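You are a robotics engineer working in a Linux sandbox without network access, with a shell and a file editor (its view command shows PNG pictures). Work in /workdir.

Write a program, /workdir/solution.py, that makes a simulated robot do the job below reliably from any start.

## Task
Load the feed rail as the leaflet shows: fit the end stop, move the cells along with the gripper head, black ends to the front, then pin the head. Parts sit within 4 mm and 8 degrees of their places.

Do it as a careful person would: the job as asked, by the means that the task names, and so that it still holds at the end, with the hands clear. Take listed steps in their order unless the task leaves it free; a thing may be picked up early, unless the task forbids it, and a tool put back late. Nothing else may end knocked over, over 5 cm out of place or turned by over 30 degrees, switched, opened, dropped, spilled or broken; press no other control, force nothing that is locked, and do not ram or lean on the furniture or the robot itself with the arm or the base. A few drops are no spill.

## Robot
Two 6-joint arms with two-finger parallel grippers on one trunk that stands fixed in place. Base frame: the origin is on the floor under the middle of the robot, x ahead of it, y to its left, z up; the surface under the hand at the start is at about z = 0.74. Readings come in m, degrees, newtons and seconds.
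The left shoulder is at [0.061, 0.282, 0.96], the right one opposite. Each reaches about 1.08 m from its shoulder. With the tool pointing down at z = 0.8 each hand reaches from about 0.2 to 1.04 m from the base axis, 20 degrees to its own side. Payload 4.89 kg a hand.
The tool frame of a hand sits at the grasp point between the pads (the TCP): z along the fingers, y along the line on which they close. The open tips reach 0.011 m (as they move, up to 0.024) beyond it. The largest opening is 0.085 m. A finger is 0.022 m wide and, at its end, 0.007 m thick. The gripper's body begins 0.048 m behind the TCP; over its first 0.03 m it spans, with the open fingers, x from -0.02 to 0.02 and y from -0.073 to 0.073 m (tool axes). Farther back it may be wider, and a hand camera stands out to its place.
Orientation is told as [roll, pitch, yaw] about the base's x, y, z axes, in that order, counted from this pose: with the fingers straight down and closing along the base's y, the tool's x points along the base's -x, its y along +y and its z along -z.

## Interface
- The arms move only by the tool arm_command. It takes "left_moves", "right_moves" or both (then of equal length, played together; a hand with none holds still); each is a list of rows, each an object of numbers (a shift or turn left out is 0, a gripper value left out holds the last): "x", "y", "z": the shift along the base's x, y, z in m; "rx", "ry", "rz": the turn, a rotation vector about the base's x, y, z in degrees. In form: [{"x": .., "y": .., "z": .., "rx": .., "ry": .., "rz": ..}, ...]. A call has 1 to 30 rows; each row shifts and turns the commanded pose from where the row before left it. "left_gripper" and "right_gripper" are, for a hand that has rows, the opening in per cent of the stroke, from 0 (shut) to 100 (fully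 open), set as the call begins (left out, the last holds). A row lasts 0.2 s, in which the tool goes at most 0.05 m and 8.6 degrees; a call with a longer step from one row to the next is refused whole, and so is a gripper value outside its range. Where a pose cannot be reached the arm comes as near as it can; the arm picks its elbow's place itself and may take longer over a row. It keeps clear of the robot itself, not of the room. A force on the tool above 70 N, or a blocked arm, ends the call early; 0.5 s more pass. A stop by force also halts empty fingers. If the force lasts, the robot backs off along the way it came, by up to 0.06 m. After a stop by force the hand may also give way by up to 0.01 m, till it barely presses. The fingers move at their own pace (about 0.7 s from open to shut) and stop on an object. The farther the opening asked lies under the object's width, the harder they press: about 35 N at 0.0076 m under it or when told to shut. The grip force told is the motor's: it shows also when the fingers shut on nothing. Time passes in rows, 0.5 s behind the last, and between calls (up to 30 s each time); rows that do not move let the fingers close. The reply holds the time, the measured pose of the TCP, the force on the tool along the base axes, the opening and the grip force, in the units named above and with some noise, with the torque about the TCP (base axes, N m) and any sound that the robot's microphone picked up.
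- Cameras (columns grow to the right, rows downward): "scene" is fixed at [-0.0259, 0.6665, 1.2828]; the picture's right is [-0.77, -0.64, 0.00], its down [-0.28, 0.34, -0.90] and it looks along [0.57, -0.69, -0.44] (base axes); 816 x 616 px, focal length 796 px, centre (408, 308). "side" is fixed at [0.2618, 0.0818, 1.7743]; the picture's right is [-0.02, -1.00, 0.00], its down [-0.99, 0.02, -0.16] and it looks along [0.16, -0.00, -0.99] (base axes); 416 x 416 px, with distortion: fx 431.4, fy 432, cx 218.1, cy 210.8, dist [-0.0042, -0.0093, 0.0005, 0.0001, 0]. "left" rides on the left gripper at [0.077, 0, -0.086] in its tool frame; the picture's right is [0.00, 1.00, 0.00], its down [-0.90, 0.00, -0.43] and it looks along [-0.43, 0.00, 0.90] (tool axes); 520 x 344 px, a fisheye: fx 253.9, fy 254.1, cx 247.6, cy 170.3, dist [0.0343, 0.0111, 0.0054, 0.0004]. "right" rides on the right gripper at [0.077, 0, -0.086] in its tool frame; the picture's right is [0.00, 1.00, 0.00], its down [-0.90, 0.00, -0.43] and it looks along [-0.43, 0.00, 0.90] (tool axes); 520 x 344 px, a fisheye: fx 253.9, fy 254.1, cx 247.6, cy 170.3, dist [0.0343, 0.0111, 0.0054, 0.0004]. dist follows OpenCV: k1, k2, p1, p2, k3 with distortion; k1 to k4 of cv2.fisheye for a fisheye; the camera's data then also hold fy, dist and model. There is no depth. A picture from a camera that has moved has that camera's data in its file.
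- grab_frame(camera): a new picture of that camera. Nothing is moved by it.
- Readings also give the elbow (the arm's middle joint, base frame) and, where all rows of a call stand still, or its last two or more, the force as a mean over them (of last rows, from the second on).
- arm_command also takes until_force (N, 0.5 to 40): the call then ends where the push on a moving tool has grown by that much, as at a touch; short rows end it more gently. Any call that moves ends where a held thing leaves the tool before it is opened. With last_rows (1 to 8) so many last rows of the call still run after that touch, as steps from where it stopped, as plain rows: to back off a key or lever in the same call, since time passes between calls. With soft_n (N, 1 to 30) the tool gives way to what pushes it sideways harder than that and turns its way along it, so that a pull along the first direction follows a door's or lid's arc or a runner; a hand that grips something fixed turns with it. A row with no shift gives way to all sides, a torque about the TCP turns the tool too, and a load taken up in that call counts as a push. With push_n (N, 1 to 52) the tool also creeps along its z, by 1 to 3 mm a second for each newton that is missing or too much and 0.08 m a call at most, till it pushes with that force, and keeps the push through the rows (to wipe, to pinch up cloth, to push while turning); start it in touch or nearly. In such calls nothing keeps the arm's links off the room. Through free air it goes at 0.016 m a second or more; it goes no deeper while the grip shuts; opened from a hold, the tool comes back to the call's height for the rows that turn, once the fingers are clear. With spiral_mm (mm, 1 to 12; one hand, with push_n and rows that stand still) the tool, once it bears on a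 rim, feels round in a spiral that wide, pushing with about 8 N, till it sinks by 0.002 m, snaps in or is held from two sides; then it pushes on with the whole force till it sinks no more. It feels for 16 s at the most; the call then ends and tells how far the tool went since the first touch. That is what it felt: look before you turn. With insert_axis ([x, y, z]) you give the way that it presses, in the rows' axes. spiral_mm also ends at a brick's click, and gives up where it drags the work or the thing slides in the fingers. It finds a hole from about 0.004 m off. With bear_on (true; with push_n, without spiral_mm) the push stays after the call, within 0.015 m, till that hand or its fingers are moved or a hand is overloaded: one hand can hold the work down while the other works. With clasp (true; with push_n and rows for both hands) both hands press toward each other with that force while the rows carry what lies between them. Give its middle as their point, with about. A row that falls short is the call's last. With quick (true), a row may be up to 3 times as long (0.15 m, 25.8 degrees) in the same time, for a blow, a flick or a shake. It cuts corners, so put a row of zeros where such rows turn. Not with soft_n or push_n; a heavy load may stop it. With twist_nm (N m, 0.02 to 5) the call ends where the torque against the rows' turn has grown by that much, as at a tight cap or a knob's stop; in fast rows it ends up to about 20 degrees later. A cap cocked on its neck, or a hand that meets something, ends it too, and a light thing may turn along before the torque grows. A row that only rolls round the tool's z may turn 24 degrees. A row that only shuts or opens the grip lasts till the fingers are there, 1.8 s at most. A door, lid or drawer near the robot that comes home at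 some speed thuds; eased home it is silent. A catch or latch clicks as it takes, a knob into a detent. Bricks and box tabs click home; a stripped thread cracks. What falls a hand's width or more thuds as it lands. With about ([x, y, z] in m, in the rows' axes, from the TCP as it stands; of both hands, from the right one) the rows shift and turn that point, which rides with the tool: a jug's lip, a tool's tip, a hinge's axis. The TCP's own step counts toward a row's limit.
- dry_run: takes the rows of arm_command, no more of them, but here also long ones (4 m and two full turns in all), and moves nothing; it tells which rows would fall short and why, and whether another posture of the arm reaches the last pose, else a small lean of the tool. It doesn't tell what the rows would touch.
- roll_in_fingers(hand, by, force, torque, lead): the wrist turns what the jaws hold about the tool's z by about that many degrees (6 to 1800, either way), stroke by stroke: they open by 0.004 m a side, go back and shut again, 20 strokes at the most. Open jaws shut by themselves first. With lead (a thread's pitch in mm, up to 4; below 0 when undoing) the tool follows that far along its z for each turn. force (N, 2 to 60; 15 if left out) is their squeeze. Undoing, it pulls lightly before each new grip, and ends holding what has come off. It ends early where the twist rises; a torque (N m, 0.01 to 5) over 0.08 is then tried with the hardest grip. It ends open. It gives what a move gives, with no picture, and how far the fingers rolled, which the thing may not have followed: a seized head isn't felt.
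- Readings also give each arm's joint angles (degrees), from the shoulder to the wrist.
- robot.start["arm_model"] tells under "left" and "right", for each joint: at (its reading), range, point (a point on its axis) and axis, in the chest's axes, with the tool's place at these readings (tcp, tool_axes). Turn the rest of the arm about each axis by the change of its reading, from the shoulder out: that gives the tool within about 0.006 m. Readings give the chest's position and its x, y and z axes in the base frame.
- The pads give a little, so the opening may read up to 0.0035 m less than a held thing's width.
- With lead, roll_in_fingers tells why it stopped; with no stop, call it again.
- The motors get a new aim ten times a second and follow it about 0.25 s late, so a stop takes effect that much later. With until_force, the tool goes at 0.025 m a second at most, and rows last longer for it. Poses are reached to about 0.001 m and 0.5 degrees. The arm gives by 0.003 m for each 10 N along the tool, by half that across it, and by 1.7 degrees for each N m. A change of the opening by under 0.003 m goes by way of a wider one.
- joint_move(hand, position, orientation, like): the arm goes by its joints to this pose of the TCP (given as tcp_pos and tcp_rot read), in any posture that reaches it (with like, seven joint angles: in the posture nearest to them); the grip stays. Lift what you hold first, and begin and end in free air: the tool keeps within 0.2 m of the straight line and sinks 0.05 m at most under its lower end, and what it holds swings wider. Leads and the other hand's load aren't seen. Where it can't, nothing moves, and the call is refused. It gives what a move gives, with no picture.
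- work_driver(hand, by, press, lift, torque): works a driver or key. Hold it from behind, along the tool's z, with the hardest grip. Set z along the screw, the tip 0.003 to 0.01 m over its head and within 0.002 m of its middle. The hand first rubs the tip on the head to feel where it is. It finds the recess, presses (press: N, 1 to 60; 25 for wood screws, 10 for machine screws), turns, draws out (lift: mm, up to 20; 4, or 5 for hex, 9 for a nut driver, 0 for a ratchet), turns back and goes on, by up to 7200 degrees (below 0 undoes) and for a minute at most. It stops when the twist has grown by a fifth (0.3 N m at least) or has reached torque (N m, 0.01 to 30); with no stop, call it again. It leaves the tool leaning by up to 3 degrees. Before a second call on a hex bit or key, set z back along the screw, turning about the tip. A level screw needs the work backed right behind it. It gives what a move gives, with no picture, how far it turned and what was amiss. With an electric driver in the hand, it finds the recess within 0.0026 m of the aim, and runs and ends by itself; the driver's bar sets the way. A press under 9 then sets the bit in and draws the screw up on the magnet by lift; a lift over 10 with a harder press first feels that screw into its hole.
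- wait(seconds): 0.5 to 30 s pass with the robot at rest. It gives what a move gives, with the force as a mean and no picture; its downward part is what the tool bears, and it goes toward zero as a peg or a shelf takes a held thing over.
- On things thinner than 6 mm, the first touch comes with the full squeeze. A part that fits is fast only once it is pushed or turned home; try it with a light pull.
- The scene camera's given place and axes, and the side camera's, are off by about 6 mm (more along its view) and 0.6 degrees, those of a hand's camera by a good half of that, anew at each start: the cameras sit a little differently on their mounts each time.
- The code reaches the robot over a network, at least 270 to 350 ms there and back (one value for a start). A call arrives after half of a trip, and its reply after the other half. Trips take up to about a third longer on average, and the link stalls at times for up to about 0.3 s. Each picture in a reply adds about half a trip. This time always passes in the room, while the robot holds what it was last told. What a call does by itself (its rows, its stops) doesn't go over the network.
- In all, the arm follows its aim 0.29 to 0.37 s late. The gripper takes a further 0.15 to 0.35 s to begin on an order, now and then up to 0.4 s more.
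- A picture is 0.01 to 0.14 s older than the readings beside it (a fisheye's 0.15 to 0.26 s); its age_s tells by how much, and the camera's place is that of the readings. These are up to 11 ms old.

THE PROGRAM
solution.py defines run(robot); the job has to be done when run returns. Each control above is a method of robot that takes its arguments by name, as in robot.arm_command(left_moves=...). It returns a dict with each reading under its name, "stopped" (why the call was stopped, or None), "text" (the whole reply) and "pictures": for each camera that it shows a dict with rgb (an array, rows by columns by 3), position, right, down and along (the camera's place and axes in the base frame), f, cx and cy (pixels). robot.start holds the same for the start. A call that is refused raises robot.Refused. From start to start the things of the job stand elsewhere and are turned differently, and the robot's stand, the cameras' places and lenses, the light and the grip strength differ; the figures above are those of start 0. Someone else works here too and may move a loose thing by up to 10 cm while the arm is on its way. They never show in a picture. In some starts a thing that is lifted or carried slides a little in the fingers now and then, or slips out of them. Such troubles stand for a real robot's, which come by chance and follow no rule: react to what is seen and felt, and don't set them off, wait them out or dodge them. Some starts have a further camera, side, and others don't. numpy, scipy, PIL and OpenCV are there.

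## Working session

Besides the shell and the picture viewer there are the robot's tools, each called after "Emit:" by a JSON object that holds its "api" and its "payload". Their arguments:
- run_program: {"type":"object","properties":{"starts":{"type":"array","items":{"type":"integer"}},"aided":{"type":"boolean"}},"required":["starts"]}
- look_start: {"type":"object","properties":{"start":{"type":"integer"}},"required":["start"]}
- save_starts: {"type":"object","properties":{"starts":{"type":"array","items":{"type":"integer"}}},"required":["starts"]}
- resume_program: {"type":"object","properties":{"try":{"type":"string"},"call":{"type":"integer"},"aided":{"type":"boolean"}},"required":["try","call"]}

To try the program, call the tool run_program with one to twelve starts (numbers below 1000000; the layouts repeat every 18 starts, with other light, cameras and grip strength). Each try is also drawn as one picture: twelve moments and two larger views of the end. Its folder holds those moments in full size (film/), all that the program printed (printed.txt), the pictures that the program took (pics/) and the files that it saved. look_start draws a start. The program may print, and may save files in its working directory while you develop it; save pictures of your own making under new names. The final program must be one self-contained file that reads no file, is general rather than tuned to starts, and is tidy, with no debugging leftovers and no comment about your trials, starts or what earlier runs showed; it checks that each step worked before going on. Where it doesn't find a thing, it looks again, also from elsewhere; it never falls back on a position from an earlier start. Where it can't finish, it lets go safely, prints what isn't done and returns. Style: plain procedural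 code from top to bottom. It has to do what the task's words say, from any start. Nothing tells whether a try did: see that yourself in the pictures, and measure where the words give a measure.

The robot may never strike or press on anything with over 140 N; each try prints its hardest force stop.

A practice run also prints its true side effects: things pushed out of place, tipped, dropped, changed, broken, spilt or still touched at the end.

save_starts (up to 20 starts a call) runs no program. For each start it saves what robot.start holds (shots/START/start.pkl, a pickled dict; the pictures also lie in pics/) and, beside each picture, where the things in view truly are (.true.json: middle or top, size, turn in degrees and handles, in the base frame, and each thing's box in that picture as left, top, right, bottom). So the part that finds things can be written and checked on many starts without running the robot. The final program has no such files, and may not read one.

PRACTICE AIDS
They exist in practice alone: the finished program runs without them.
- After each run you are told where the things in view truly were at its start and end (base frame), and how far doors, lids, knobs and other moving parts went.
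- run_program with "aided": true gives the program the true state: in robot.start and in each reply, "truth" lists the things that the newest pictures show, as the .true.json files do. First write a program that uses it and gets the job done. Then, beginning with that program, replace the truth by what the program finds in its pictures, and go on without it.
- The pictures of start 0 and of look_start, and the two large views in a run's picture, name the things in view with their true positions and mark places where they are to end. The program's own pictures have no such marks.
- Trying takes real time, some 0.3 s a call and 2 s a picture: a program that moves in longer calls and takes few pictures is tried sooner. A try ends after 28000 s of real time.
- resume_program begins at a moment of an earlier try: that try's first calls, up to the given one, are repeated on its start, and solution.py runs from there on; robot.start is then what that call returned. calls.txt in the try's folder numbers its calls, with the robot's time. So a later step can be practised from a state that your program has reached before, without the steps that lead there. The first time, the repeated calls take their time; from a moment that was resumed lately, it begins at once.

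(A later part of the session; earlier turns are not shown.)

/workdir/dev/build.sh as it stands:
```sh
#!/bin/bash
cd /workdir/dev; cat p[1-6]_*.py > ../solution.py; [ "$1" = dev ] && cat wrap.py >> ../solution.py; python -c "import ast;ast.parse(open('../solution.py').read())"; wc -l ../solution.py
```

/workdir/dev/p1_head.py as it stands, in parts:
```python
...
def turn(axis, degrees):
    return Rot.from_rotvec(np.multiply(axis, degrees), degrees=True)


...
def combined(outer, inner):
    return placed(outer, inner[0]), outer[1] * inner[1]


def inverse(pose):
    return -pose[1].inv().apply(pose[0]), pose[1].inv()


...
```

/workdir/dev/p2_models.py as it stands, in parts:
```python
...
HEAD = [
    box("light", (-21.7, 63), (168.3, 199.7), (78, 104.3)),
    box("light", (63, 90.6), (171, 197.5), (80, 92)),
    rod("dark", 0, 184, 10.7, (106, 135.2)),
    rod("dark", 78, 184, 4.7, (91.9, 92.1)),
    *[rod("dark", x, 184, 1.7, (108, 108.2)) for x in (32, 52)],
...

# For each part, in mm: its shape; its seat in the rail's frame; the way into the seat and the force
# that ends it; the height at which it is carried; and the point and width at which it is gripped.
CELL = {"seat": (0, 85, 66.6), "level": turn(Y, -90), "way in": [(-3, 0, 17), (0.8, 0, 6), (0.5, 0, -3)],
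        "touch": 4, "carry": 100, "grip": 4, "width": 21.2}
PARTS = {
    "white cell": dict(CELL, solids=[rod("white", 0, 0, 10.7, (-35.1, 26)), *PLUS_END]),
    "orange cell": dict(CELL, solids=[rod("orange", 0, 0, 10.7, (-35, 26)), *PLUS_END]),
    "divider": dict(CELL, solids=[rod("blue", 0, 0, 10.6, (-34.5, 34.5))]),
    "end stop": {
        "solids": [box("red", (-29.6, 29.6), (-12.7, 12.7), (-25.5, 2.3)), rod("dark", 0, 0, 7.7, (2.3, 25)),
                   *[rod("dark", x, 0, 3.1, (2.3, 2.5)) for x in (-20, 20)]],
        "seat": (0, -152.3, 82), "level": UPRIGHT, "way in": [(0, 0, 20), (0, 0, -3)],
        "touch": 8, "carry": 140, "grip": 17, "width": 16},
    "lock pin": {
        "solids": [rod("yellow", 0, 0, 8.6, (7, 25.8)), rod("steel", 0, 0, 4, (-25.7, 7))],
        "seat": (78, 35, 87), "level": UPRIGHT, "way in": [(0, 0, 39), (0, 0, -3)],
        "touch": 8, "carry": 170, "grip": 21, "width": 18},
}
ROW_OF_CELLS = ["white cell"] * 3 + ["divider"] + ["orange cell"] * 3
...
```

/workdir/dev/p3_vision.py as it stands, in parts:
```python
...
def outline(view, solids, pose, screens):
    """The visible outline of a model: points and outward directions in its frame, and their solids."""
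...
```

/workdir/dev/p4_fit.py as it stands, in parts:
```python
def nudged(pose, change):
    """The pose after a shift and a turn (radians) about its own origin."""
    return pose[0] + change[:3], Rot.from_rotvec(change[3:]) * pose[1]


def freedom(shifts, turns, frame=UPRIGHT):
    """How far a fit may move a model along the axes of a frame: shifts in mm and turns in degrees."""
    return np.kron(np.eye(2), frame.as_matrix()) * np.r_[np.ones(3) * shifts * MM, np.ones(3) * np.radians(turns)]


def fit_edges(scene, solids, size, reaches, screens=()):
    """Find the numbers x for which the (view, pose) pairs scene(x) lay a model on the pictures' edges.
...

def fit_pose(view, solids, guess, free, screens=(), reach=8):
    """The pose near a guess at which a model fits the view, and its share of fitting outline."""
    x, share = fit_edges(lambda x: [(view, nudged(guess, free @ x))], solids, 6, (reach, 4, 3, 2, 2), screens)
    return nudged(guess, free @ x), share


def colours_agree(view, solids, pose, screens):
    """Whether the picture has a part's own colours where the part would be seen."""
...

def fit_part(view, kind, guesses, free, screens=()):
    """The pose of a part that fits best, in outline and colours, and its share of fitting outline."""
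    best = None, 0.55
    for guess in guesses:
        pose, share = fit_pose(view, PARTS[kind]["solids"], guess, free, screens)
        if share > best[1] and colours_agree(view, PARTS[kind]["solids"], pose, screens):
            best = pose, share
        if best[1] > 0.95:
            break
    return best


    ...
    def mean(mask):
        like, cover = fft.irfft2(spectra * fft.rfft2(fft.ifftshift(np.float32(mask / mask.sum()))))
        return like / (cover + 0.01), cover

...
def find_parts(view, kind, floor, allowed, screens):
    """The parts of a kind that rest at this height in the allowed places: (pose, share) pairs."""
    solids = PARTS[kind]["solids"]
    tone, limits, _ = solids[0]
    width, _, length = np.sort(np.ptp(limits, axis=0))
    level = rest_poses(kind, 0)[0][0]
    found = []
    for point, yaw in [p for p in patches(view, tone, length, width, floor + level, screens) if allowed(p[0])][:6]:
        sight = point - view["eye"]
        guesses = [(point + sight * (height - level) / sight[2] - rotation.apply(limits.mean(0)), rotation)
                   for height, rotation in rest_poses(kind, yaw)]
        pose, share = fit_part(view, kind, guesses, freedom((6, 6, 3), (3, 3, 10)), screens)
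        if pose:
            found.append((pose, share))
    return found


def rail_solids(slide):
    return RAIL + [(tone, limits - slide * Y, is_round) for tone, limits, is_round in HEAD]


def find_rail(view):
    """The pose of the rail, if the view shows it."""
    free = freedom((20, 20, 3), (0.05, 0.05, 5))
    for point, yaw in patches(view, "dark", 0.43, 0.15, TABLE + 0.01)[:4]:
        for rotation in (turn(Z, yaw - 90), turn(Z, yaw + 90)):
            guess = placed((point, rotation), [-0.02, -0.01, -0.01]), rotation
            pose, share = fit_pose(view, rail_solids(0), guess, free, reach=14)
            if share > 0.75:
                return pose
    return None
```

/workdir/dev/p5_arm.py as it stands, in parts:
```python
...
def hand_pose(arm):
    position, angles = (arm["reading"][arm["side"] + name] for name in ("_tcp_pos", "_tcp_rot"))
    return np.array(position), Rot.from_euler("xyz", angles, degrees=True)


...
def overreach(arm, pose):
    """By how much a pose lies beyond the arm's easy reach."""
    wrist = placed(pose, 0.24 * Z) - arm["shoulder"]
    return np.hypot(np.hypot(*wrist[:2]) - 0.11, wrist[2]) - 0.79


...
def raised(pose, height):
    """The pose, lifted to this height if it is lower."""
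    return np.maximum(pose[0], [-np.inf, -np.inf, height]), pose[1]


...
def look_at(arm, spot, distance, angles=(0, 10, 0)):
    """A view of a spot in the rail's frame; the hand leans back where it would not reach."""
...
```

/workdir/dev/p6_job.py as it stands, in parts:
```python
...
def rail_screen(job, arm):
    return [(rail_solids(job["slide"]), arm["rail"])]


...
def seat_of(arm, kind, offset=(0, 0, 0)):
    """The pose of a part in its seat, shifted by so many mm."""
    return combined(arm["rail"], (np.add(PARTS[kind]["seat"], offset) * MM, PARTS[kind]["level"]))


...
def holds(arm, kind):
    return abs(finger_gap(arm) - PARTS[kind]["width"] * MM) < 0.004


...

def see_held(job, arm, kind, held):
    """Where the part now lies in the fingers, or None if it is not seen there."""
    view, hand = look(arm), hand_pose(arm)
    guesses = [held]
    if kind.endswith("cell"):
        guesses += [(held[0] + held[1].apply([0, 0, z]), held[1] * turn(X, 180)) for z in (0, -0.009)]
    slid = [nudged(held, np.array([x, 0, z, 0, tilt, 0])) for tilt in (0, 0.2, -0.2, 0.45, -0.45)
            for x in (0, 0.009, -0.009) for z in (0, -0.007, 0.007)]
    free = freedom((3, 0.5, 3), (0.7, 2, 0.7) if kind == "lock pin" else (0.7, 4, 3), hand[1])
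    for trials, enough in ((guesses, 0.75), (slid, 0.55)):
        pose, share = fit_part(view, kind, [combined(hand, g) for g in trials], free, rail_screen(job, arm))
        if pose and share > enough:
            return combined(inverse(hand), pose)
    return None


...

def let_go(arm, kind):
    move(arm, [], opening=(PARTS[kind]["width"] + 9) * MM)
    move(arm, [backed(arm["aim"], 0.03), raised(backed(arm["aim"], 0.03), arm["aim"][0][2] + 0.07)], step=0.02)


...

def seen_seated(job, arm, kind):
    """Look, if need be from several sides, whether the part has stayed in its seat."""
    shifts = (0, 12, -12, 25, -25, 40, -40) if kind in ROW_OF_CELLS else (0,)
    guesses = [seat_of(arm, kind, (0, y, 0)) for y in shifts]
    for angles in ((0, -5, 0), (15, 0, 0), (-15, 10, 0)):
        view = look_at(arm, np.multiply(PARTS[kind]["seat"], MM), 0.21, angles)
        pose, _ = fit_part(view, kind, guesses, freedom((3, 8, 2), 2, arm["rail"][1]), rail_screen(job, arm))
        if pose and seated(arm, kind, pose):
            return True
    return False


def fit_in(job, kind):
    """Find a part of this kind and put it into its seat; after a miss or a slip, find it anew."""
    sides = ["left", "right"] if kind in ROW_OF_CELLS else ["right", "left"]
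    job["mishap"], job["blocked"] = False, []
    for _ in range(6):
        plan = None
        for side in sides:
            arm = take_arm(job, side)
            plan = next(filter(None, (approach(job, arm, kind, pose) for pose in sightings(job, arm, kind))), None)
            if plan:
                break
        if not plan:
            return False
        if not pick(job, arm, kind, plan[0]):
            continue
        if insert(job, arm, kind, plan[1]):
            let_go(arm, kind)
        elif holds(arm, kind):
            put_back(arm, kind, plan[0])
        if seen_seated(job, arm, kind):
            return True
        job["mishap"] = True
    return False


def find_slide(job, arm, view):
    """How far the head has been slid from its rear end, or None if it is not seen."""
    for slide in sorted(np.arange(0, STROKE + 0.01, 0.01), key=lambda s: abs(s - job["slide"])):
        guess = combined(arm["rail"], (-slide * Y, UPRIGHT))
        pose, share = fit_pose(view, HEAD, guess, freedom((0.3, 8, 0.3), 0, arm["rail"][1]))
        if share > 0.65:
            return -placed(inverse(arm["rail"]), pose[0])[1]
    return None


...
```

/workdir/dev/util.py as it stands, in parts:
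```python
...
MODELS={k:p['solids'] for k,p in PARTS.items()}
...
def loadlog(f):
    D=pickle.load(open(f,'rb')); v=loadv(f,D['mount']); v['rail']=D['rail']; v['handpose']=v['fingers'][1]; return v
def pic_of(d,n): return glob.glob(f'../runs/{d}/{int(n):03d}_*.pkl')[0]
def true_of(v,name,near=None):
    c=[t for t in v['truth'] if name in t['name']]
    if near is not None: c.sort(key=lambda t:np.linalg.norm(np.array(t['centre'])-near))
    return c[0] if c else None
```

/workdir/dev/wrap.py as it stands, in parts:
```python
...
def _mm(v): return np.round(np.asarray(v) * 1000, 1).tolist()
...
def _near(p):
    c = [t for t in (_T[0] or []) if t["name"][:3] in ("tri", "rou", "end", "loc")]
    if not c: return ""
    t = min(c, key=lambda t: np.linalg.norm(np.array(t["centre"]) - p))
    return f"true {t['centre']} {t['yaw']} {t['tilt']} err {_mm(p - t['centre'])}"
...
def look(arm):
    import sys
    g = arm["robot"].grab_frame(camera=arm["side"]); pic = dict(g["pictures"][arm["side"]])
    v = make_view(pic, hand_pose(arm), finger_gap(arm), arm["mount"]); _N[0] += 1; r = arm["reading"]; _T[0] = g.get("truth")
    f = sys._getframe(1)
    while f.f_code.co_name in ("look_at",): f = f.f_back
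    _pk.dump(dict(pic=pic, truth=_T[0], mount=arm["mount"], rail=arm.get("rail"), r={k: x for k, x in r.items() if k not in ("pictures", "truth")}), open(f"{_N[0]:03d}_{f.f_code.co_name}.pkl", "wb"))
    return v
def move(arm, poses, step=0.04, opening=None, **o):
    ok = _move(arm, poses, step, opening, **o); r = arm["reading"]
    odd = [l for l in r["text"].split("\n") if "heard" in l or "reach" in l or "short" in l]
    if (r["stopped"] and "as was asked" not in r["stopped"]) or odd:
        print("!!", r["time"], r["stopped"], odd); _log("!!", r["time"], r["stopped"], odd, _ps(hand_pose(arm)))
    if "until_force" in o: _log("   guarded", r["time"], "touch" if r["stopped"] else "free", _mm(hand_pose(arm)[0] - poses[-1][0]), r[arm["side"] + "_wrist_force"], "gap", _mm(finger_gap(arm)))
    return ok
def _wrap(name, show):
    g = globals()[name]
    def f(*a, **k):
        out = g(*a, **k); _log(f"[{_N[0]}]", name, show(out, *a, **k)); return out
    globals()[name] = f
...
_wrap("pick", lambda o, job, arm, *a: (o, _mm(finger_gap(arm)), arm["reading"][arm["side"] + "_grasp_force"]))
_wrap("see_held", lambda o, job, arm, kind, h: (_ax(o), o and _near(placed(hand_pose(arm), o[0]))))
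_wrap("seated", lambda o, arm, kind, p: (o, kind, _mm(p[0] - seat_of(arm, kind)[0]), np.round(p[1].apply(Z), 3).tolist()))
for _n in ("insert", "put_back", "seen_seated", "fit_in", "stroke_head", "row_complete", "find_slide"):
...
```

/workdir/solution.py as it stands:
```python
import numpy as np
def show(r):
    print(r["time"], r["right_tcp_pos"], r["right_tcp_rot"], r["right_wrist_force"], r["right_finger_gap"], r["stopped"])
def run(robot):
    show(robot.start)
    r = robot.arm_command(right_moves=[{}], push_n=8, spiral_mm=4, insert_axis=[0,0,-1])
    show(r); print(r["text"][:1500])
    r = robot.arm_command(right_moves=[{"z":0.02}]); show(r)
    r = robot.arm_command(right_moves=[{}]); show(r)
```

View /workdir/v/a.png

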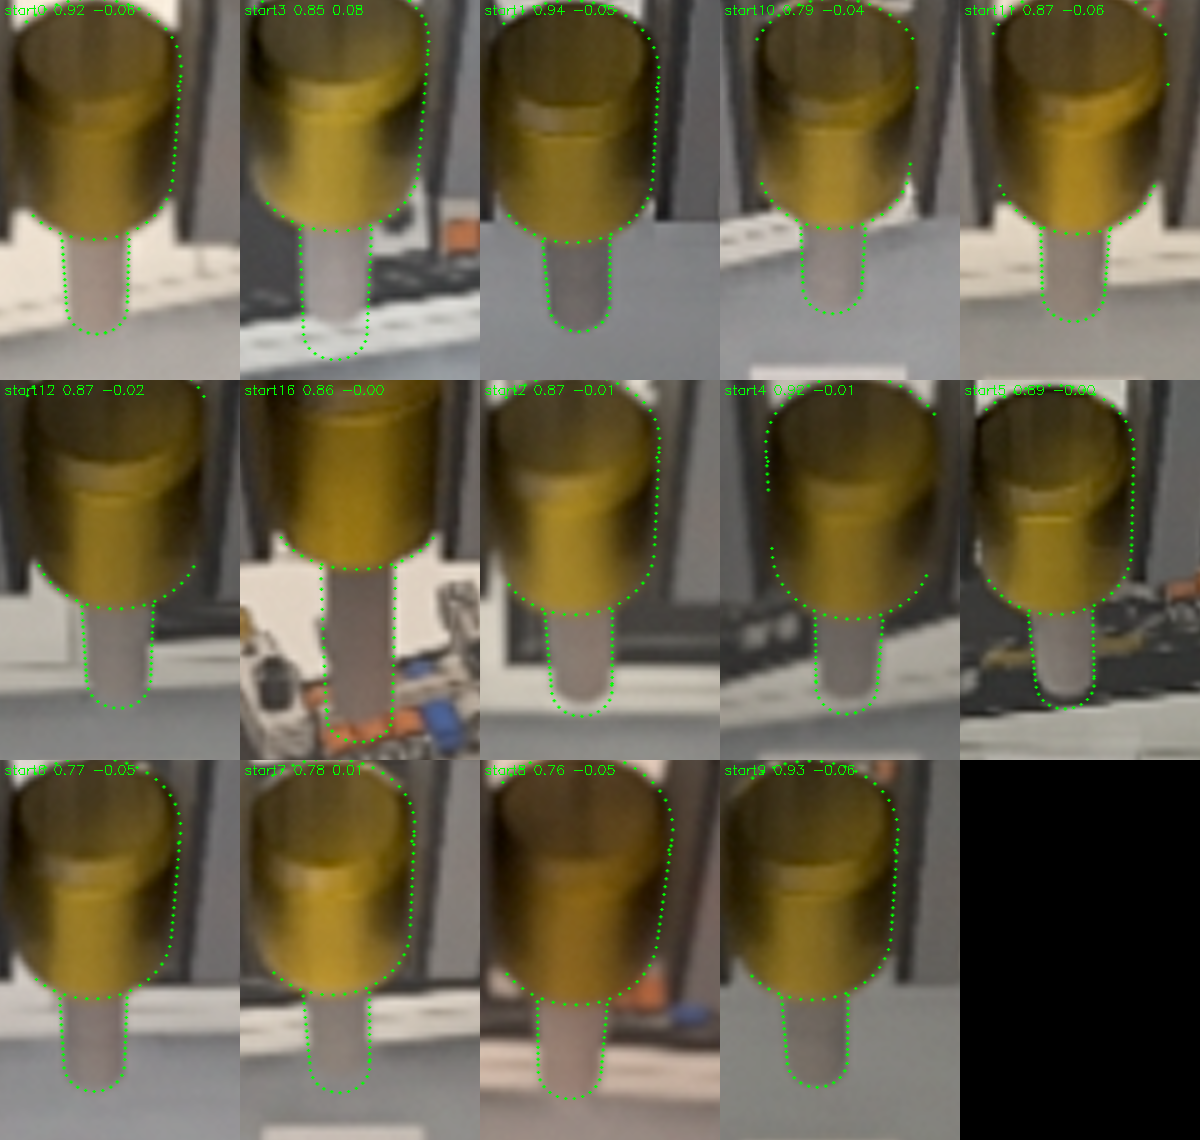

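```bash
cd /workdir/dev; export OMP_NUM_THREADS=1; cat > t12.py <<'E'
from util import *
import re
data=[]
for d in sorted(glob.glob('../runs/00[89]_*')):
    d=d.split('/')[-1]; L=open(f'../runs/{d}/log.txt').read().split('row_complete')[1]
    vs=[loadlog(pic_of(d,re.search(p,L).group(1))) for p in (r'\[(\d+)\] approach',r'\[(\d+)\] see_held',r'\[(\d+)\] seen_seated \(True')]
    off=vs[0]['rail'][0]-np.array([round((vs[0]['rail'][0][0]-.4822)/.05)*.05+.4822,round(vs[0]['rail'][0][1]/.05)*.05,.74])
    data.append((d,vs,off))
def test(name,M,reach=5,tilt=1):
    E=[[],[],[]]
    for d,vs,off in data:
        for i,v in enumerate(vs):
            t=true_of(v,'lock pin')
            if not t: continue
            c=np.array(t['centre'])+off; hand=v['handpose']
            fr=[freedom((6,6,3),(3,3,10)),freedom((3,.5,3),(.7,tilt,.7),hand[1]),freedom((3,8,2),2)][i]
            p,s=fit_pose(v,M,(c+[0.001,0,0.001],UPRIGHT),fr,[(rail_solids(.149),v['rail'])],reach=reach)
            E[i].append(np.r_[(p[0]-c)*1e3,np.degrees(p[1].apply(Z)[0]),s])
    print(name)
    for n,e in zip(('near','held','seat'),E): print('   ',n,np.round(np.mean(e,0),2),np.round(np.std(e,0),2),round(np.min(e,0)[-1],2))
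test('old',MODELS['lock pin'])
for r,zb,ch,tip in [(9,7,1,-23.5),(9,7,1.5,-23.5),(8.9,7.5,1,-23),(9,7.5,1.5,-22.5)]:
    test((r,zb,ch,tip),[rod('yellow',0,0,r,(zb,25.8-ch)),rod('steel',0,0,4,(tip,zb)),rod('yellow',0,0,r-ch,(25.8-ch,25.8))])
E
python t12.py
```

```text
old
    near [-1.36  0.55  3.37 -1.51  0.84] [0.48 0.41 0.97 1.52 0.03] 0.81
    held [-0.84  0.48  0.1  -1.36  0.86] [0.92 0.2  0.77 1.19 0.06] 0.75
    seat [-0.61  0.45  0.88 -0.23  0.85] [0.62 0.51 0.66 0.46 0.04] 0.79
(9, 7, 1, -23.5)
    near [ 0.11  0.51 -0.04  0.27  0.86] [0.8  0.42 0.73 2.09 0.03] 0.83
    held [-0.56  0.54  0.08 -0.39  0.87] [0.99 0.19 0.88 0.51 0.06] 0.78
    seat [ 0.81  0.36 -1.46 -0.11  0.85] [0.52 0.51 0.71 0.55 0.04] 0.79
(9, 7, 1.5, -23.5)
    near [-0.22  0.53  0.61  0.73  0.86] [1.02 0.4  0.9  1.82 0.03] 0.83
    held [-1.32  0.58  1.3  -0.33  0.86] [1.24 0.2  0.95 0.91 0.05] 0.79
    seat [ 0.63  0.4  -1.03  0.35  0.85] [0.55 0.48 0.64 0.38 0.04] 0.79
(8.9, 7.5, 1, -23)
    near [-0.77  0.55  1.23  0.76  0.85] [0.99 0.4  0.85 1.85 0.03] 0.83
    held [-1.82  0.56  1.49 -0.54  0.86] [1.28 0.21 0.89 0.88 0.06] 0.76
    seat [ 0.12  0.37 -0.55  0.55  0.84] [0.6  0.53 0.72 0.54 0.03] 0.79
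(9, 7.5, 1.5, -22.5)
    near [-0.62  0.55  0.9   1.43  0.85] [0.9  0.42 0.7  1.94 0.03] 0.83
    held [-2.02  0.6   1.96 -0.3   0.86] [1.23 0.22 0.91 0.54 0.05] 0.77
    seat [ 0.43  0.35 -0.92  0.67  0.84] [0.56 0.49 0.66 0.4  0.04] 0.77
```

```bash
cd /workdir/dev; mkdir -p old; cp p*.py old/; python - <<'E'
def sub(f,a,b,n=1):
    s=open(f).read(); assert s.count(a)>=1,(f,a); s=s.replace(a,b); open(f,'w').write(s)
sub('p2_models.py','''# For each part, in mm: its shape; its seat in the rail's frame; the way into the seat and the force
# that ends it; the height at which it is carried; and the point and width at which it is gripped.
CELL = {"seat": (0, 85, 66.6), "level": turn(Y, -90), "way in": [(-3, 0, 17), (0.8, 0, 6), (0.5, 0, -3)],
        "touch": 4, "carry": 100, "grip": 4, "width": 21.2}''','''# For each part, in mm: its shape; its seat in the rail's frame; the way into the seat, the force that
# ends it, how far above the seat it may end and how far apart further tries lie; the height at which
# it is carried; and the point and width at which it is gripped.
CELL = {"seat": (0, 85, 66.6), "level": turn(Y, -90), "way in": [(-3, 0, 17), (0.8, 0, 6), (0.5, 0, -3)],
        "touch": 4, "slack": 2.3, "hunt": 0.7, "carry": 100, "grip": 4, "width": 21.2}''')
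sub('p2_models.py','''"way in": [(0, 0, 20), (0, 0, -3)],
        "touch": 8, "carry": 140,''','''"way in": [(0, 0, 18), (0, 0, -4)],
        "touch": 5, "slack": 4, "hunt": 0.45, "carry": 140,''')
sub('p2_models.py','''[rod("yellow", 0, 0, 8.6, (7, 25.8)), rod("steel", 0, 0, 4, (-25.7, 7))],
        "seat": (78, 35, 87), "level": UPRIGHT, "way in": [(0, 0, 39), (0, 0, -3)],
        "touch": 8, "carry": 170,''','''[rod("yellow", 0, 0, 9, (7, 24.8)), rod("steel", 0, 0, 4, (-23.5, 7)),
                   rod("yellow", 0, 0, 8, (24.8, 25.8))],
        "seat": (77.8, 35.3, 87), "level": UPRIGHT, "way in": [(0, 0, 40), (0, 0, -5)],
        "touch": 8, "slack": 5, "hunt": 0.9, "carry": 170,''')
sub('p4_fit.py','''def fit_pose(view, solids, guess, free, screens=(), reach=8):
    """The pose near a guess at which a model fits the view, and its share of fitting outline."""
    x, share = fit_edges(lambda x: [(view, nudged(guess, free @ x))], solids, 6, (reach, 4, 3, 2, 2), screens)
''','''def fit_pose(views, solids, guess, free, screens=(), reach=8):
    """The pose near a guess at which a model fits the views, and its share of fitting outline."""
    x, share = fit_edges(lambda x: [(view, nudged(guess, free @ x)) for view in views],
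                         solids, 6, (reach, 4, 3, 2, 2), screens)
''')
sub('p4_fit.py','''def fit_part(view, kind, guesses, free, screens=()):''','''def fit_part(views, kind, guesses, free, screens, reach=8):''')
sub('p4_fit.py','''fit_pose(view, PARTS[kind]["solids"], guess, free, screens)
        if share > best[1] and colours_agree(view, PARTS''','''fit_pose(views, PARTS[kind]["solids"], guess, free, screens, reach)
        if share > best[1] and colours_agree(views[0], PARTS''')
sub('p4_fit.py','fit_part(view, kind, guesses, freedom','fit_part([view], kind, guesses, freedom')
sub('p4_fit.py','fit_pose(view, rail_solids(0)','fit_pose([view], rail_solids(0)')
s=open('p6_job.py').read()
a=s.index('def see_held'); b=s.index('def let_go')
s=s[:a]+'''def see_held(job, arm, kind, held, either_end):
    """Where the part now lies in the fingers, or None if it is not seen there."""
    view, hand = look(arm), hand_pose(arm)
    guesses = [held]
    if either_end:
        guesses += [(held[0] + held[1].apply([0, 0, z]), held[1] * turn(X, 180)) for z in (0, -0.009)]
    slid = [nudged(held, np.array([x, 0, z, 0, tilt, 0])) for tilt in (0, 0.2, -0.2, 0.45, -0.45)
            for x in (0, 0.009, -0.009) for z in (0, -0.007, 0.007)]
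    turns, reach = ((0.7, 1, 0.7), 5) if kind == "lock pin" else ((0.7, 4, 3), 8)
    for trials, enough in ((guesses, 0.72), (slid, 0.55)):
        pose, share = fit_part([view], kind, [combined(hand, g) for g in trials],
                               freedom((3, 0.5, 3), turns, hand[1]), rail_screen(job, arm), reach)
        if pose and share > enough:
            return combined(inverse(hand), pose)
    return None


def off_seat(arm, kind, pose):
    """How far a part at this pose is from its seat, in mm along the rail's axes, and its lean in degrees."""
    offset, rotation = combined(inverse(seat_of(arm, kind)), pose)
    return *PARTS[kind]["level"].apply(offset) / MM, np.degrees(np.arccos(min(rotation.apply(Z)[2], 1)))


def insert(job, arm, kind, held):
    """Carry the gripped part to its seat and lower it in, a little elsewhere each time that it catches."""
    part = PARTS[kind]

    def hand_at(offset):
        return combined(seat_of(arm, kind, offset), inverse(held))

    height = part["carry"] - part["seat"][2]
    before, over = hand_at((-100, 0, height)), hand_at((0, 0, height))
    move(arm, [raised(arm["aim"], over[0][2]), before, over], step=0.02)
    for attempt in range(16):
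        held = holds(arm, kind) and see_held(job, arm, kind, held, kind.endswith("cell") and attempt == 0)
        if not held:
            return False
        aside = turn(Z, 137.5 * attempt).apply(X) * part["hunt"] * np.sqrt(max(attempt - 1, 0))
        way = [hand_at(aside + offset) for offset in part["way in"]]
        if way[0][1].apply(Z)[2] < 0.5 or overreach(arm, way[0]) > 0.015:
            return False
        if move(arm, [raised(way[0], arm["aim"][0][2]), way[0]], step=0.01):
            move(arm, way[1:], step=0.002, until_force=part["touch"])
            if holds(arm, kind) and off_seat(arm, kind, combined(hand_pose(arm), held))[2] < part["slack"]:
                return True
            move(arm, [raised(arm["aim"], way[0][0][2] + 0.005)], step=0.008)
    return False


'''+s[b:]
a=s.index('def seen_seated'); b=s.index('def fit_in')
s=s[:a]+'''def seen_seated(job, arm, kind):
    """Look from two sides whether the part lies in its seat; a cell may lie anywhere in the load zone."""
    shifts = sorted(range(-60, 61, 12), key=abs) if kind in ROW_OF_CELLS else (0,)
    guesses = [seat_of(arm, kind, (0, y, 0)) for y in shifts]
    for roll, pitch in ((20, 0), (12, -10)):
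        views = [look_at(arm, np.multiply(PARTS[kind]["seat"], MM), 0.22, (a, pitch, 0)) for a in (-roll, roll)]
        pose, _ = fit_part(views, kind, guesses, freedom((3, 8, 3), 3, arm["rail"][1]), rail_screen(job, arm))
        if pose:
            x, y, z, lean = off_seat(arm, kind, pose)
            if abs(x) < 3.5 and abs(y) < 3.5 + 1.1 * max(shifts) and abs(z) < 2.5 and lean < 5:
                return True
    return False


'''+s[b:]
s=s.replace('fit_pose(view, HEAD','fit_pose([view], HEAD')
open('p6_job.py','w').write(s)
sub('wrap.py','''_wrap("see_held", lambda o, job, arm, kind, h:''','''_wrap("see_held", lambda o, job, arm, kind, *a:''')
sub('wrap.py','''_wrap("seated", lambda o, arm, kind, p: (o, kind, _mm(p[0] - seat_of(arm, kind)[0]), np.round(p[1].apply(Z), 3).tolist()))''','''_wrap("off_seat", lambda o, arm, kind, p: (kind, np.round(o, 1).tolist(), _near(p[0])))''')
sub('wrap.py','''in ("look_at",)''','''in ("look_at", "<listcomp>")''')
E
./build.sh dev
```

```text
917 ../solution.py
```

Emit:
{"api": "run_program", "payload": {"starts": [18,19,20,21,22,23,24,25,31,32,33,35], "aided": true}}

```text
start 18: the program ran to its end; ended at 640 s after 261 calls; force stops 0; side effects: none; picture: runs/012_start18/film.png
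truly, at the start (base frame, m): trial cell middle [0.35, 0.178, 0.756], turned -80.0 degrees; trial cell middle [0.371, 0.054, 0.756], turned -80.0 degrees; trial cell middle [0.385, -0.029, 0.756], turned -80.0 degrees; round lot divider middle [0.357, 0.137, 0.756], turned -80.0 degrees; trial cell middle [0.343, 0.22, 0.756], turned -80.0 degrees; trial cell middle [0.364, 0.096, 0.756], turned -80.0 degrees; trial cell middle [0.378, 0.013, 0.756], turned -80.0 degrees; end stop middle [0.377, -0.122, 0.766], turned -74.0 degrees; lock pin middle [0.351, -0.213, 0.773], turned -57.0 degrees; sliding gripper head middle [0.555, 0.182, 0.828], slid to 0.0 (shut 0.0, open 0.149); pin block middle [0.351, -0.213, 0.759], turned -57.0 degrees; leaflet middle [0.789, 0.026, 0.873], turned -78.0 degrees; wiring chart middle [0.771, 0.74, 0.873], turned -90.0 degrees
truly, at the end (base frame, m): trial cell middle [0.533, -0.129, 0.807], turned -90.0 degrees; trial cell middle [0.533, -0.107, 0.807], turned 90.0 degrees; trial cell middle [0.533, -0.086, 0.807], turned 90.0 degrees; round lot divider middle [0.533, -0.065, 0.807], turned -90.0 degrees; trial cell middle [0.532, -0.043, 0.807], turned -90.0 degrees; trial cell middle [0.533, -0.022, 0.807], turned -90.0 degrees; trial cell middle [0.533, 0.0, 0.807], turned -90.0 degrees; end stop middle [0.532, -0.153, 0.822], turned -91.0 degrees; lock pin middle [0.426, -0.102, 0.749], turned -34.0 degrees; pin block middle [0.351, -0.213, 0.759], turned -57.0 degrees
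truly, parts that move: sliding gripper head slides from 0 (shut) to 149 (open) mm: 0 at the start, 0 to 149.2 on the way, 149.2 at the end
!! 539.3 stopped in row 18 (right hand): the held thing left the tool; the commanded pose is now the measured one ['heard: thud']
Not finished: the head is not pinned.

start 19: the program ran to its end; ended at 547 s after 231 calls; force stops 0; side effects: none; picture: runs/012_start19/film.png
truly, at the start (base frame, m): trial cell middle [0.425, 0.141, 0.756], turned -97.0 degrees; trial cell middle [0.41, 0.015, 0.756], turned -97.0 degrees; trial cell middle [0.401, -0.068, 0.756], turned -97.0 degrees; round lot divider middle [0.42, 0.099, 0.756], turned -97.0 degrees; trial cell middle [0.43, 0.182, 0.756], turned -97.0 degrees; trial cell middle [0.415, 0.057, 0.756], turned -97.0 degrees; trial cell middle [0.406, -0.026, 0.756], turned -97.0 degrees; end stop middle [0.443, -0.149, 0.766], turned -93.0 degrees; lock pin middle [0.441, -0.207, 0.773], turned -109.0 degrees; sliding gripper head middle [0.605, 0.182, 0.828], slid to 0.0 (shut 0.0, open 0.149); pin block middle [0.441, -0.207, 0.759], turned -109.0 degrees; leaflet middle [0.861, 0.025, 0.873], turned -94.0 degrees; grooved cell tray middle [0.415, 0.057, 0.744], turned -97.0 degrees
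truly, at the end (base frame, m): trial cell middle [0.583, -0.108, 0.807], turned -90.0 degrees; trial cell middle [0.583, -0.087, 0.807], turned -90.0 degrees; trial cell middle [0.582, -0.13, 0.807], turned -90.0 degrees; round lot divider middle [0.583, -0.066, 0.807], turned -90.0 degrees; trial cell middle [0.583, -0.045, 0.807], turned -90.0 degrees; trial cell middle [0.582, -0.023, 0.807], turned -90.0 degrees; trial cell middle [0.582, -0.001, 0.807], turned -90.0 degrees; end stop middle [0.582, -0.153, 0.822], turned -90.0 degrees; lock pin middle [0.66, 0.035, 0.827], turned -109.0 degrees; pin block middle [0.441, -0.207, 0.759], turned -109.0 degrees
truly, parts that move: sliding gripper head slides from 0 (shut) to 149 (open) mm: 0 at the start, 0 to 149.2 on the way, 149.1 at the end
The rail is loaded and the head is pinned.

start 20: the program ran to its end; ended at 575 s after 239 calls; force stops 0; side effects: none; picture: runs/012_start20/film.png
truly, at the start (base frame, m): trial cell middle [0.346, 0.212, 0.756], turned -90.0 degrees; trial cell middle [0.347, 0.086, 0.756], turned -90.0 degrees; trial cell middle [0.347, 0.002, 0.756], turned -90.0 degrees; round lot divider middle [0.346, 0.17, 0.756], turned -90.0 degrees; trial cell middle [0.346, 0.254, 0.756], turned -90.0 degrees; trial cell middle [0.346, 0.128, 0.756], turned -90.0 degrees; trial cell middle [0.347, 0.044, 0.756], turned -90.0 degrees; end stop middle [0.303, -0.08, 0.766], turned -74.0 degrees; lock pin middle [0.402, -0.237, 0.766], turned -24.0 degrees; sliding gripper head middle [0.505, 0.182, 0.828], slid to 0.0 (shut 0.0, open 0.149); leaflet middle [0.726, 0.06, 0.873], turned -91.0 degrees; pin block middle [0.349, -0.208, 0.759], turned -90.0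 degrees; wiring chart middle [0.721, 0.74, 0.873], turned -90.0 degrees
truly, at the end (base frame, m): trial cell middle [0.483, -0.129, 0.807], turned -90.0 degrees; trial cell middle [0.483, -0.108, 0.807], turned 90.0 degrees; trial cell middle [0.482, -0.086, 0.807], turned 90.0 degrees; round lot divider middle [0.483, -0.065, 0.807], turned -90.0 degrees; trial cell middle [0.483, -0.043, 0.807], turned -90.0 degrees; trial cell middle [0.481, 0.0, 0.807], turned 90.0 degrees; trial cell middle [0.482, -0.022, 0.807], turned 90.0 degrees; end stop middle [0.482, -0.153, 0.822], turned -90.0 degrees; lock pin middle [0.56, 0.035, 0.827], turned -24.0 degrees; pin block middle [0.349, -0.208, 0.759], turned -90.0 degrees
truly, parts that move: sliding gripper head slides from 0 (shut) to 149 (open) mm: 0 at the start, 0 to 149.2 on the way, 148.3 at the end
The rail is loaded and the head is pinned.

start 21: the program ran to its end; ended at 629 s after 255 calls; force stops 0; side effects: none; picture: runs/012_start21/film.png
truly, at the start (base frame, m): trial cell middle [0.341, 0.167, 0.756], turned -104.0 degrees; trial cell middle [0.311, 0.045, 0.756], turned -104.0 degrees; trial cell middle [0.291, -0.037, 0.756], turned -104.0 degrees; round lot divider middle [0.331, 0.126, 0.756], turned -104.0 degrees; trial cell middle [0.351, 0.208, 0.756], turned -104.0 degrees; trial cell middle [0.321, 0.086, 0.756], turned -104.0 degrees; trial cell middle [0.301, 0.004, 0.756], turned -104.0 degrees; end stop middle [0.37, -0.134, 0.766], turned -81.0 degrees; lock pin middle [0.367, -0.23, 0.773], turned -116.0 degrees; sliding gripper head middle [0.505, 0.182, 0.828], slid to 0.0 (shut 0.0, open 0.149); leaflet middle [0.705, 0.122, 0.873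], turned -81.0 degrees; pin block middle [0.367, -0.23, 0.759], turned -116.0 degrees
truly, at the end (base frame, m): trial cell middle [0.483, -0.108, 0.807], turned -90.0 degrees; trial cell middle [0.483, -0.086, 0.807], turned -90.0 degrees; trial cell middle [0.483, -0.129, 0.807], turned -90.0 degrees; round lot divider middle [0.483, -0.065, 0.807], turned -90.0 degrees; trial cell middle [0.483, -0.044, 0.807], turned -90.0 degrees; trial cell middle [0.483, -0.022, 0.807], turned -90.0 degrees; trial cell middle [0.483, -0.001, 0.807], turned -90.0 degrees; end stop middle [0.482, -0.153, 0.822], turned -90.0 degrees; lock pin middle [0.56, 0.035, 0.828], turned -116.0 degrees; pin block middle [0.367, -0.23, 0.759], turned -116.0 degrees
truly, parts that move: sliding gripper head slides from 0 (shut) to 149 (open) mm: 0 at the start, 0 to 149.2 on the way, 149.1 at the end
The rail is loaded and the head is pinned.

start 22: the program ran to its end; ended at 637 s after 261 calls; force stops 0; side effects: none; picture: runs/012_start22/film.png
truly, at the start (base frame, m): trial cell middle [0.406, 0.168, 0.756], turned -89.0 degrees; trial cell middle [0.407, 0.042, 0.756], turned -89.0 degrees; trial cell middle [0.408, -0.042, 0.756], turned -89.0 degrees; round lot divider middle [0.406, 0.126, 0.756], turned -89.0 degrees; trial cell middle [0.405, 0.21, 0.756], turned -89.0 degrees; trial cell middle [0.407, 0.084, 0.756], turned -89.0 degrees; trial cell middle [0.408, 0.0, 0.756], turned -89.0 degrees; end stop middle [0.557, -0.241, 0.766], turned -80.0 degrees; lock pin middle [0.443, -0.218, 0.773], turned -118.0 degrees; sliding gripper head middle [0.605, 0.182, 0.828], slid to 0.0 (shut 0.0, open 0.149); pin block middle [0.443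, -0.218, 0.759], turned -118.0 degrees; leaflet middle [0.837, -0.084, 0.873], turned -82.0 degrees; grooved cell tray middle [0.407, 0.084, 0.744], turned -89.0 degrees
truly, at the end (base frame, m): trial cell middle [0.583, -0.129, 0.807], turned -90.0 degrees; trial cell middle [0.583, -0.087, 0.807], turned -90.0 degrees; trial cell middle [0.583, -0.108, 0.807], turned -90.0 degrees; round lot divider middle [0.583, -0.065, 0.807], turned -90.0 degrees; trial cell middle [0.583, -0.044, 0.807], turned -90.0 degrees; trial cell middle [0.583, -0.001, 0.807], turned 90.0 degrees; trial cell middle [0.582, -0.023, 0.807], turned 90.0 degrees; end stop middle [0.582, -0.153, 0.822], turned -90.0 degrees; lock pin middle [0.497, -0.087, 0.749], turned -13.0 degrees; pin block middle [0.443, -0.218, 0.759], turned -118.0 degrees
truly, parts that move: sliding gripper head slides from 0 (shut) to 149 (open) mm: 0 at the start, 0 to 149.2 on the way, 149.2 at the end
!! 535.2 stopped in row 18 (right hand): the held thing left the tool; the commanded pose is now the measured one ['heard: thud']
Not finished: the head is not pinned.

start 23: the program ran to its end; ended at 586 s after 255 calls; force stops 0; side effects: none; picture: runs/012_start23/film.png
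truly, at the start (base frame, m): trial cell middle [0.373, 0.145, 0.756], turned -85.0 degrees; trial cell middle [0.384, 0.019, 0.756], turned -85.0 degrees; trial cell middle [0.391, -0.065, 0.756], turned -85.0 degrees; round lot divider middle [0.376, 0.103, 0.756], turned -85.0 degrees; trial cell middle [0.369, 0.186, 0.756], turned -85.0 degrees; trial cell middle [0.38, 0.061, 0.756], turned -85.0 degrees; trial cell middle [0.387, -0.023, 0.756], turned -85.0 degrees; end stop middle [0.401, -0.134, 0.766], turned -96.0 degrees; lock pin middle [0.321, -0.205, 0.766], turned 164.0 degrees; sliding gripper head middle [0.555, 0.132, 0.828], slid to 0.0 (shut 0.0, open 0.149); pin block middle [0.399, -0.258, 0.759], turned -90.0 degrees; leaflet middle [0.749, -0.14, 0.873], turned -92.0 degrees; grooved cell tray middle [0.38, 0.061, 0.744], turned -85.0 degrees
truly, at the end (base frame, m): trial cell middle [0.533, -0.179, 0.807], turned -90.0 degrees; trial cell middle [0.533, -0.158, 0.807], turned 90.0 degrees; trial cell middle [0.533, -0.136, 0.807], turned 90.0 degrees; round lot divider middle [0.533, -0.115, 0.807], turned -90.0 degrees; trial cell middle [0.533, -0.093, 0.807], turned 90.0 degrees; trial cell middle [0.533, -0.05, 0.807], turned 90.0 degrees; trial cell middle [0.533, -0.072, 0.807], turned 90.0 degrees; end stop middle [0.532, -0.203, 0.822], turned -90.0 degrees; lock pin middle [0.61, -0.016, 0.827], turned 164.0 degrees; pin block middle [0.399, -0.258, 0.759], turned -90.0 degrees
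truly, parts that move: sliding gripper head slides from 0 (shut) to 149 (open) mm: 0 at the start, 0 to 149.2 on the way, 149.2 at the end
The rail is loaded and the head is pinned.

start 24: the program ran to its end; ended at 565 s after 236 calls; force stops 0; side effects: none; picture: runs/012_start24/film.png
truly, at the start (base frame, m): trial cell middle [0.416, 0.116, 0.756], turned -90.0 degrees; trial cell middle [0.416, -0.01, 0.756], turned -90.0 degrees; trial cell middle [0.416, -0.094, 0.756], turned -90.0 degrees; round lot divider middle [0.416, 0.074, 0.756], turned -90.0 degrees; trial cell middle [0.416, 0.158, 0.756], turned -90.0 degrees; trial cell middle [0.416, 0.032, 0.756], turned -90.0 degrees; trial cell middle [0.416, -0.052, 0.756], turned -90.0 degrees; end stop middle [0.32, -0.131, 0.766], turned -69.0 degrees; lock pin middle [0.416, -0.273, 0.773], turned -85.0 degrees; sliding gripper head middle [0.555, 0.132, 0.828], slid to 0.0 (shut 0.0, open 0.149); grooved cell tray middle [0.416, 0.032, 0.744], turned -90.0 degrees; pin block middle [0.416, -0.273, 0.759], turned -85.0 degrees; leaflet middle [0.793, -0.001, 0.873], turned -88.0 degrees
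truly, at the end (base frame, m): trial cell middle [0.533, -0.179, 0.807], turned -90.0 degrees; trial cell middle [0.533, -0.158, 0.807], turned 90.0 degrees; trial cell middle [0.532, -0.136, 0.807], turned 90.0 degrees; round lot divider middle [0.534, -0.115, 0.807], turned -90.0 degrees; trial cell middle [0.533, -0.094, 0.807], turned 90.0 degrees; trial cell middle [0.533, -0.072, 0.807], turned -90.0 degrees; trial cell middle [0.533, -0.051, 0.807], turned -90.0 degrees; end stop middle [0.532, -0.202, 0.822], turned -90.0 degrees; lock pin middle [0.61, -0.016, 0.827], turned -82.0 degrees; pin block middle [0.416, -0.273, 0.759], turned -85.0 degrees
truly, parts that move: sliding gripper head slides from 0 (shut) to 149 (open) mm: 0 at the start, 0 to 149.2 on the way, 149.2 at the end
The rail is loaded and the head is pinned.

start 25: the program ran to its end; ended at 581 s after 247 calls; force stops 0; side effects: none; picture: runs/012_start25/film.png
truly, at the start (base frame, m): trial cell middle [0.452, 0.2, 0.756], turned -96.0 degrees; trial cell middle [0.438, 0.075, 0.756], turned -96.0 degrees; trial cell middle [0.429, -0.009, 0.756], turned -96.0 degrees; round lot divider middle [0.447, 0.158, 0.756], turned -96.0 degrees; trial cell middle [0.457, 0.242, 0.756], turned -96.0 degrees; trial cell middle [0.443, 0.117, 0.756], turned -96.0 degrees; trial cell middle [0.433, 0.033, 0.756], turned -96.0 degrees; end stop middle [0.434, -0.1, 0.766], turned -50.0 degrees; lock pin middle [0.494, -0.133, 0.766], turned 29.0 degrees; sliding gripper head middle [0.605, 0.182, 0.828], slid to 0.0 (shut 0.0, open 0.149); grooved cell tray middle [0.443, 0.117, 0.744], turned -96.0 degrees; pin block middle [0.449, -0.208, 0.759], turned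 -90.0 degrees; leaflet middle [0.825, 0.1, 0.873], turned -84.0 degrees
truly, at the end (base frame, m): trial cell middle [0.582, -0.129, 0.807], turned -90.0 degrees; trial cell middle [0.582, -0.108, 0.807], turned 90.0 degrees; trial cell middle [0.582, -0.086, 0.807], turned 90.0 degrees; round lot divider middle [0.583, -0.065, 0.807], turned -90.0 degrees; trial cell middle [0.583, -0.044, 0.807], turned 90.0 degrees; trial cell middle [0.583, -0.022, 0.807], turned -90.0 degrees; trial cell middle [0.582, -0.001, 0.807], turned -90.0 degrees; end stop middle [0.582, -0.153, 0.822], turned -90.0 degrees; lock pin middle [0.659, 0.035, 0.827], turned 29.0 degrees; pin block middle [0.449, -0.208, 0.759], turned -90.0 degrees
truly, parts that move: sliding gripper head slides from 0 (shut) to 149 (open) mm: 0 at the start, 0 to 149.2 on the way, 148.7 at the end
!! 70.4 stopped in row 11 (right hand): the held thing left the tool; the commanded pose is now the measured one []
The rail is loaded and the head is pinned.

start 31: the program ran to its end; ended at 616 s after 255 calls; force stops 0; side effects: none; picture: runs/012_start31/film.png
truly, at the start (base frame, m): trial cell middle [0.387, 0.149, 0.756], turned -85.0 degrees; trial cell middle [0.399, 0.023, 0.756], turned -85.0 degrees; trial cell middle [0.407, -0.06, 0.756], turned -85.0 degrees; round lot divider middle [0.391, 0.107, 0.756], turned -85.0 degrees; trial cell middle [0.383, 0.19, 0.756], turned -85.0 degrees; trial cell middle [0.395, 0.065, 0.756], turned -85.0 degrees; trial cell middle [0.403, -0.019, 0.756], turned -85.0 degrees; end stop middle [0.394, -0.176, 0.766], turned -111.0 degrees; lock pin middle [0.428, -0.268, 0.773], turned -58.0 degrees; sliding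 gripper head middle [0.555, 0.182, 0.828], slid to 0.0 (shut 0.0, open 0.149); pin block middle [0.428, -0.268, 0.759], turned -58.0 degrees; leaflet middle [0.77, 0.02, 0.873], turned -85.0 degrees; grooved cell tray middle [0.395, 0.065, 0.744], turned -85.0 degrees
truly, at the end (base frame, m): trial cell middle [0.533, -0.129, 0.807], turned -90.0 degrees; trial cell middle [0.533, -0.108, 0.807], turned 90.0 degrees; trial cell middle [0.531, -0.086, 0.807], turned 90.0 degrees; round lot divider middle [0.533, -0.065, 0.807], turned -90.0 degrees; trial cell middle [0.533, -0.044, 0.807], turned 90.0 degrees; trial cell middle [0.532, -0.022, 0.807], turned -90.0 degrees; trial cell middle [0.533, 0.0, 0.807], turned -90.0 degrees; end stop middle [0.532, -0.153, 0.822], turned -90.0 degrees; lock pin middle [0.611, 0.034, 0.827], turned -59.0 degrees; pin block middle [0.428, -0.268, 0.759], turned -58.0 degrees
truly, parts that move: sliding gripper head slides from 0 (shut) to 149 (open) mm: 0 at the start, 0 to 149.2 on the way, 149.2 at the end
!! 71.2 stopped in row 14 (right hand): the held thing left the tool; the commanded pose is now the measured one ['heard: thud']
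The rail is loaded and the head is pinned.

start 32: the program ran to its end; ended at 588 s after 243 calls; force stops 0; side effects: none; picture: runs/012_start32/film.png
truly, at the start (base frame, m): trial cell middle [0.359, 0.221, 0.756], turned -97.0 degrees; trial cell middle [0.344, 0.096, 0.756], turned -97.0 degrees; trial cell middle [0.334, 0.012, 0.756], turned -97.0 degrees; round lot divider middle [0.354, 0.179, 0.756], turned -97.0 degrees; trial cell middle [0.364, 0.263, 0.756], turned -97.0 degrees; trial cell middle [0.349, 0.138, 0.756], turned -97.0 degrees; trial cell middle [0.339, 0.054, 0.756], turned -97.0 degrees; end stop middle [0.343, -0.096, 0.766], turned -94.0 degrees; lock pin middle [0.482, -0.257, 0.773], turned -53.0 degrees; sliding gripper head middle [0.505, 0.182, 0.828], slid to 0.0 (shut 0.0, open 0.149); pin block middle [0.482, -0.257, 0.759], turned -53.0 degrees; leaflet middle [0.769, 0.031, 0.873], turned -87.0 degrees; grooved cell tray middle [0.349, 0.138, 0.744], turned -97.0 degrees
truly, at the end (base frame, m): trial cell middle [0.483, -0.108, 0.807], turned -90.0 degrees; trial cell middle [0.482, -0.129, 0.807], turned 90.0 degrees; trial cell middle [0.483, -0.086, 0.807], turned 90.0 degrees; round lot divider middle [0.483, -0.065, 0.807], turned -90.0 degrees; trial cell middle [0.483, -0.022, 0.807], turned 90.0 degrees; trial cell middle [0.483, -0.001, 0.807], turned 90.0 degrees; trial cell middle [0.483, -0.044, 0.807], turned -90.0 degrees; end stop middle [0.482, -0.153, 0.822], turned -90.0 degrees; lock pin middle [0.56, 0.034, 0.827], turned -53.0 degrees; pin block middle [0.482, -0.257, 0.759], turned -53.0 degrees
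truly, parts that move: sliding gripper head slides from 0 (shut) to 149 (open) mm: 0 at the start, 0 to 149.2 on the way, 149.2 at the end
The rail is loaded and the head is pinned.

start 33: the program ran to its end; ended at 577 s after 231 calls; force stops 0; side effects: none; picture: runs/012_start33/film.png
truly, at the start (base frame, m): trial cell middle [0.406, 0.163, 0.756], turned -108.0 degrees; trial cell middle [0.367, 0.043, 0.756], turned -108.0 degrees; trial cell middle [0.341, -0.037, 0.756], turned -108.0 degrees; round lot divider middle [0.393, 0.123, 0.756], turned -108.0 degrees; trial cell middle [0.419, 0.203, 0.756], turned -108.0 degrees; trial cell middle [0.38, 0.083, 0.756], turned -108.0 degrees; trial cell middle [0.354, 0.003, 0.756], turned -108.0 degrees; end stop middle [0.374, -0.163, 0.766], turned -108.0 degrees; lock pin middle [0.331, -0.249, 0.773], turned -123.0 degrees; sliding gripper head middle [0.555, 0.132, 0.828], slid to 0.0 (shut 0.0, open 0.149); leaflet middle [0.775, -0.064, 0.873], turned -100.0 degrees; pin block middle [0.331, -0.249, 0.759], turned -123.0 degrees; grooved cell tray middle [0.38, 0.083, 0.744], turned -108.0 degrees
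truly, at the end (base frame, m): trial cell middle [0.533, -0.179, 0.807], turned -90.0 degrees; trial cell middle [0.533, -0.137, 0.807], turned -90.0 degrees; trial cell middle [0.532, -0.158, 0.807], turned -90.0 degrees; round lot divider middle [0.533, -0.115, 0.807], turned -90.0 degrees; trial cell middle [0.533, -0.094, 0.807], turned 90.0 degrees; trial cell middle [0.533, -0.072, 0.807], turned -90.0 degrees; trial cell middle [0.533, -0.051, 0.807], turned -90.0 degrees; end stop middle [0.532, -0.203, 0.822], turned -90.0 degrees; lock pin middle [0.61, -0.015, 0.827], turned -123.0 degrees; pin block middle [0.332, -0.249, 0.759], turned -123.0 degrees
truly, parts that move: sliding gripper head slides from 0 (shut) to 149 (open) mm: 0 at the start, 0 to 149.2 on the way, 148.5 at the end
The rail is loaded and the head is pinned.

start 35: the program ran to its end; ended at 597 s after 243 calls; force stops 0; side effects: none; picture: runs/012_start35/film.png
truly, at the start (base frame, m): trial cell middle [0.389, 0.142, 0.756], turned -84.0 degrees; trial cell middle [0.402, 0.017, 0.756], turned -84.0 degrees; trial cell middle [0.411, -0.067, 0.756], turned -84.0 degrees; round lot divider middle [0.393, 0.1, 0.756], turned -84.0 degrees; trial cell middle [0.384, 0.184, 0.756], turned -84.0 degrees; trial cell middle [0.398, 0.059, 0.756], turned -84.0 degrees; trial cell middle [0.406, -0.025, 0.756], turned -84.0 degrees; end stop middle [0.515, -0.233, 0.766], turned -114.0 degrees; lock pin middle [0.386, -0.193, 0.773], turned -100.0 degrees; sliding gripper head middle [0.605, 0.182, 0.828], slid to 0.0 (shut 0.0, open 0.149); pin block middle [0.386, -0.193, 0.759], turned -100.0 degrees; leaflet middle [0.881, -0.063, 0.873],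 turned -91.0 degrees
truly, at the end (base frame, m): trial cell middle [0.583, -0.108, 0.807], turned -90.0 degrees; trial cell middle [0.583, -0.087, 0.807], turned -90.0 degrees; trial cell middle [0.581, -0.129, 0.807], turned -90.0 degrees; round lot divider middle [0.583, -0.065, 0.807], turned -90.0 degrees; trial cell middle [0.583, -0.044, 0.807], turned -90.0 degrees; trial cell middle [0.583, -0.022, 0.807], turned -90.0 degrees; trial cell middle [0.582, 0.0, 0.807], turned -90.0 degrees; end stop middle [0.582, -0.153, 0.822], turned -90.0 degrees; lock pin middle [0.66, 0.035, 0.828], turned -101.0 degrees; pin block middle [0.386, -0.193, 0.759], turned -100.0 degrees
truly, parts that move: sliding gripper head slides from 0 (shut) to 149 (open) mm: 0 at the start, 0 to 149.2 on the way, 148.9 at the end
The rail is loaded and the head is pinned.
```

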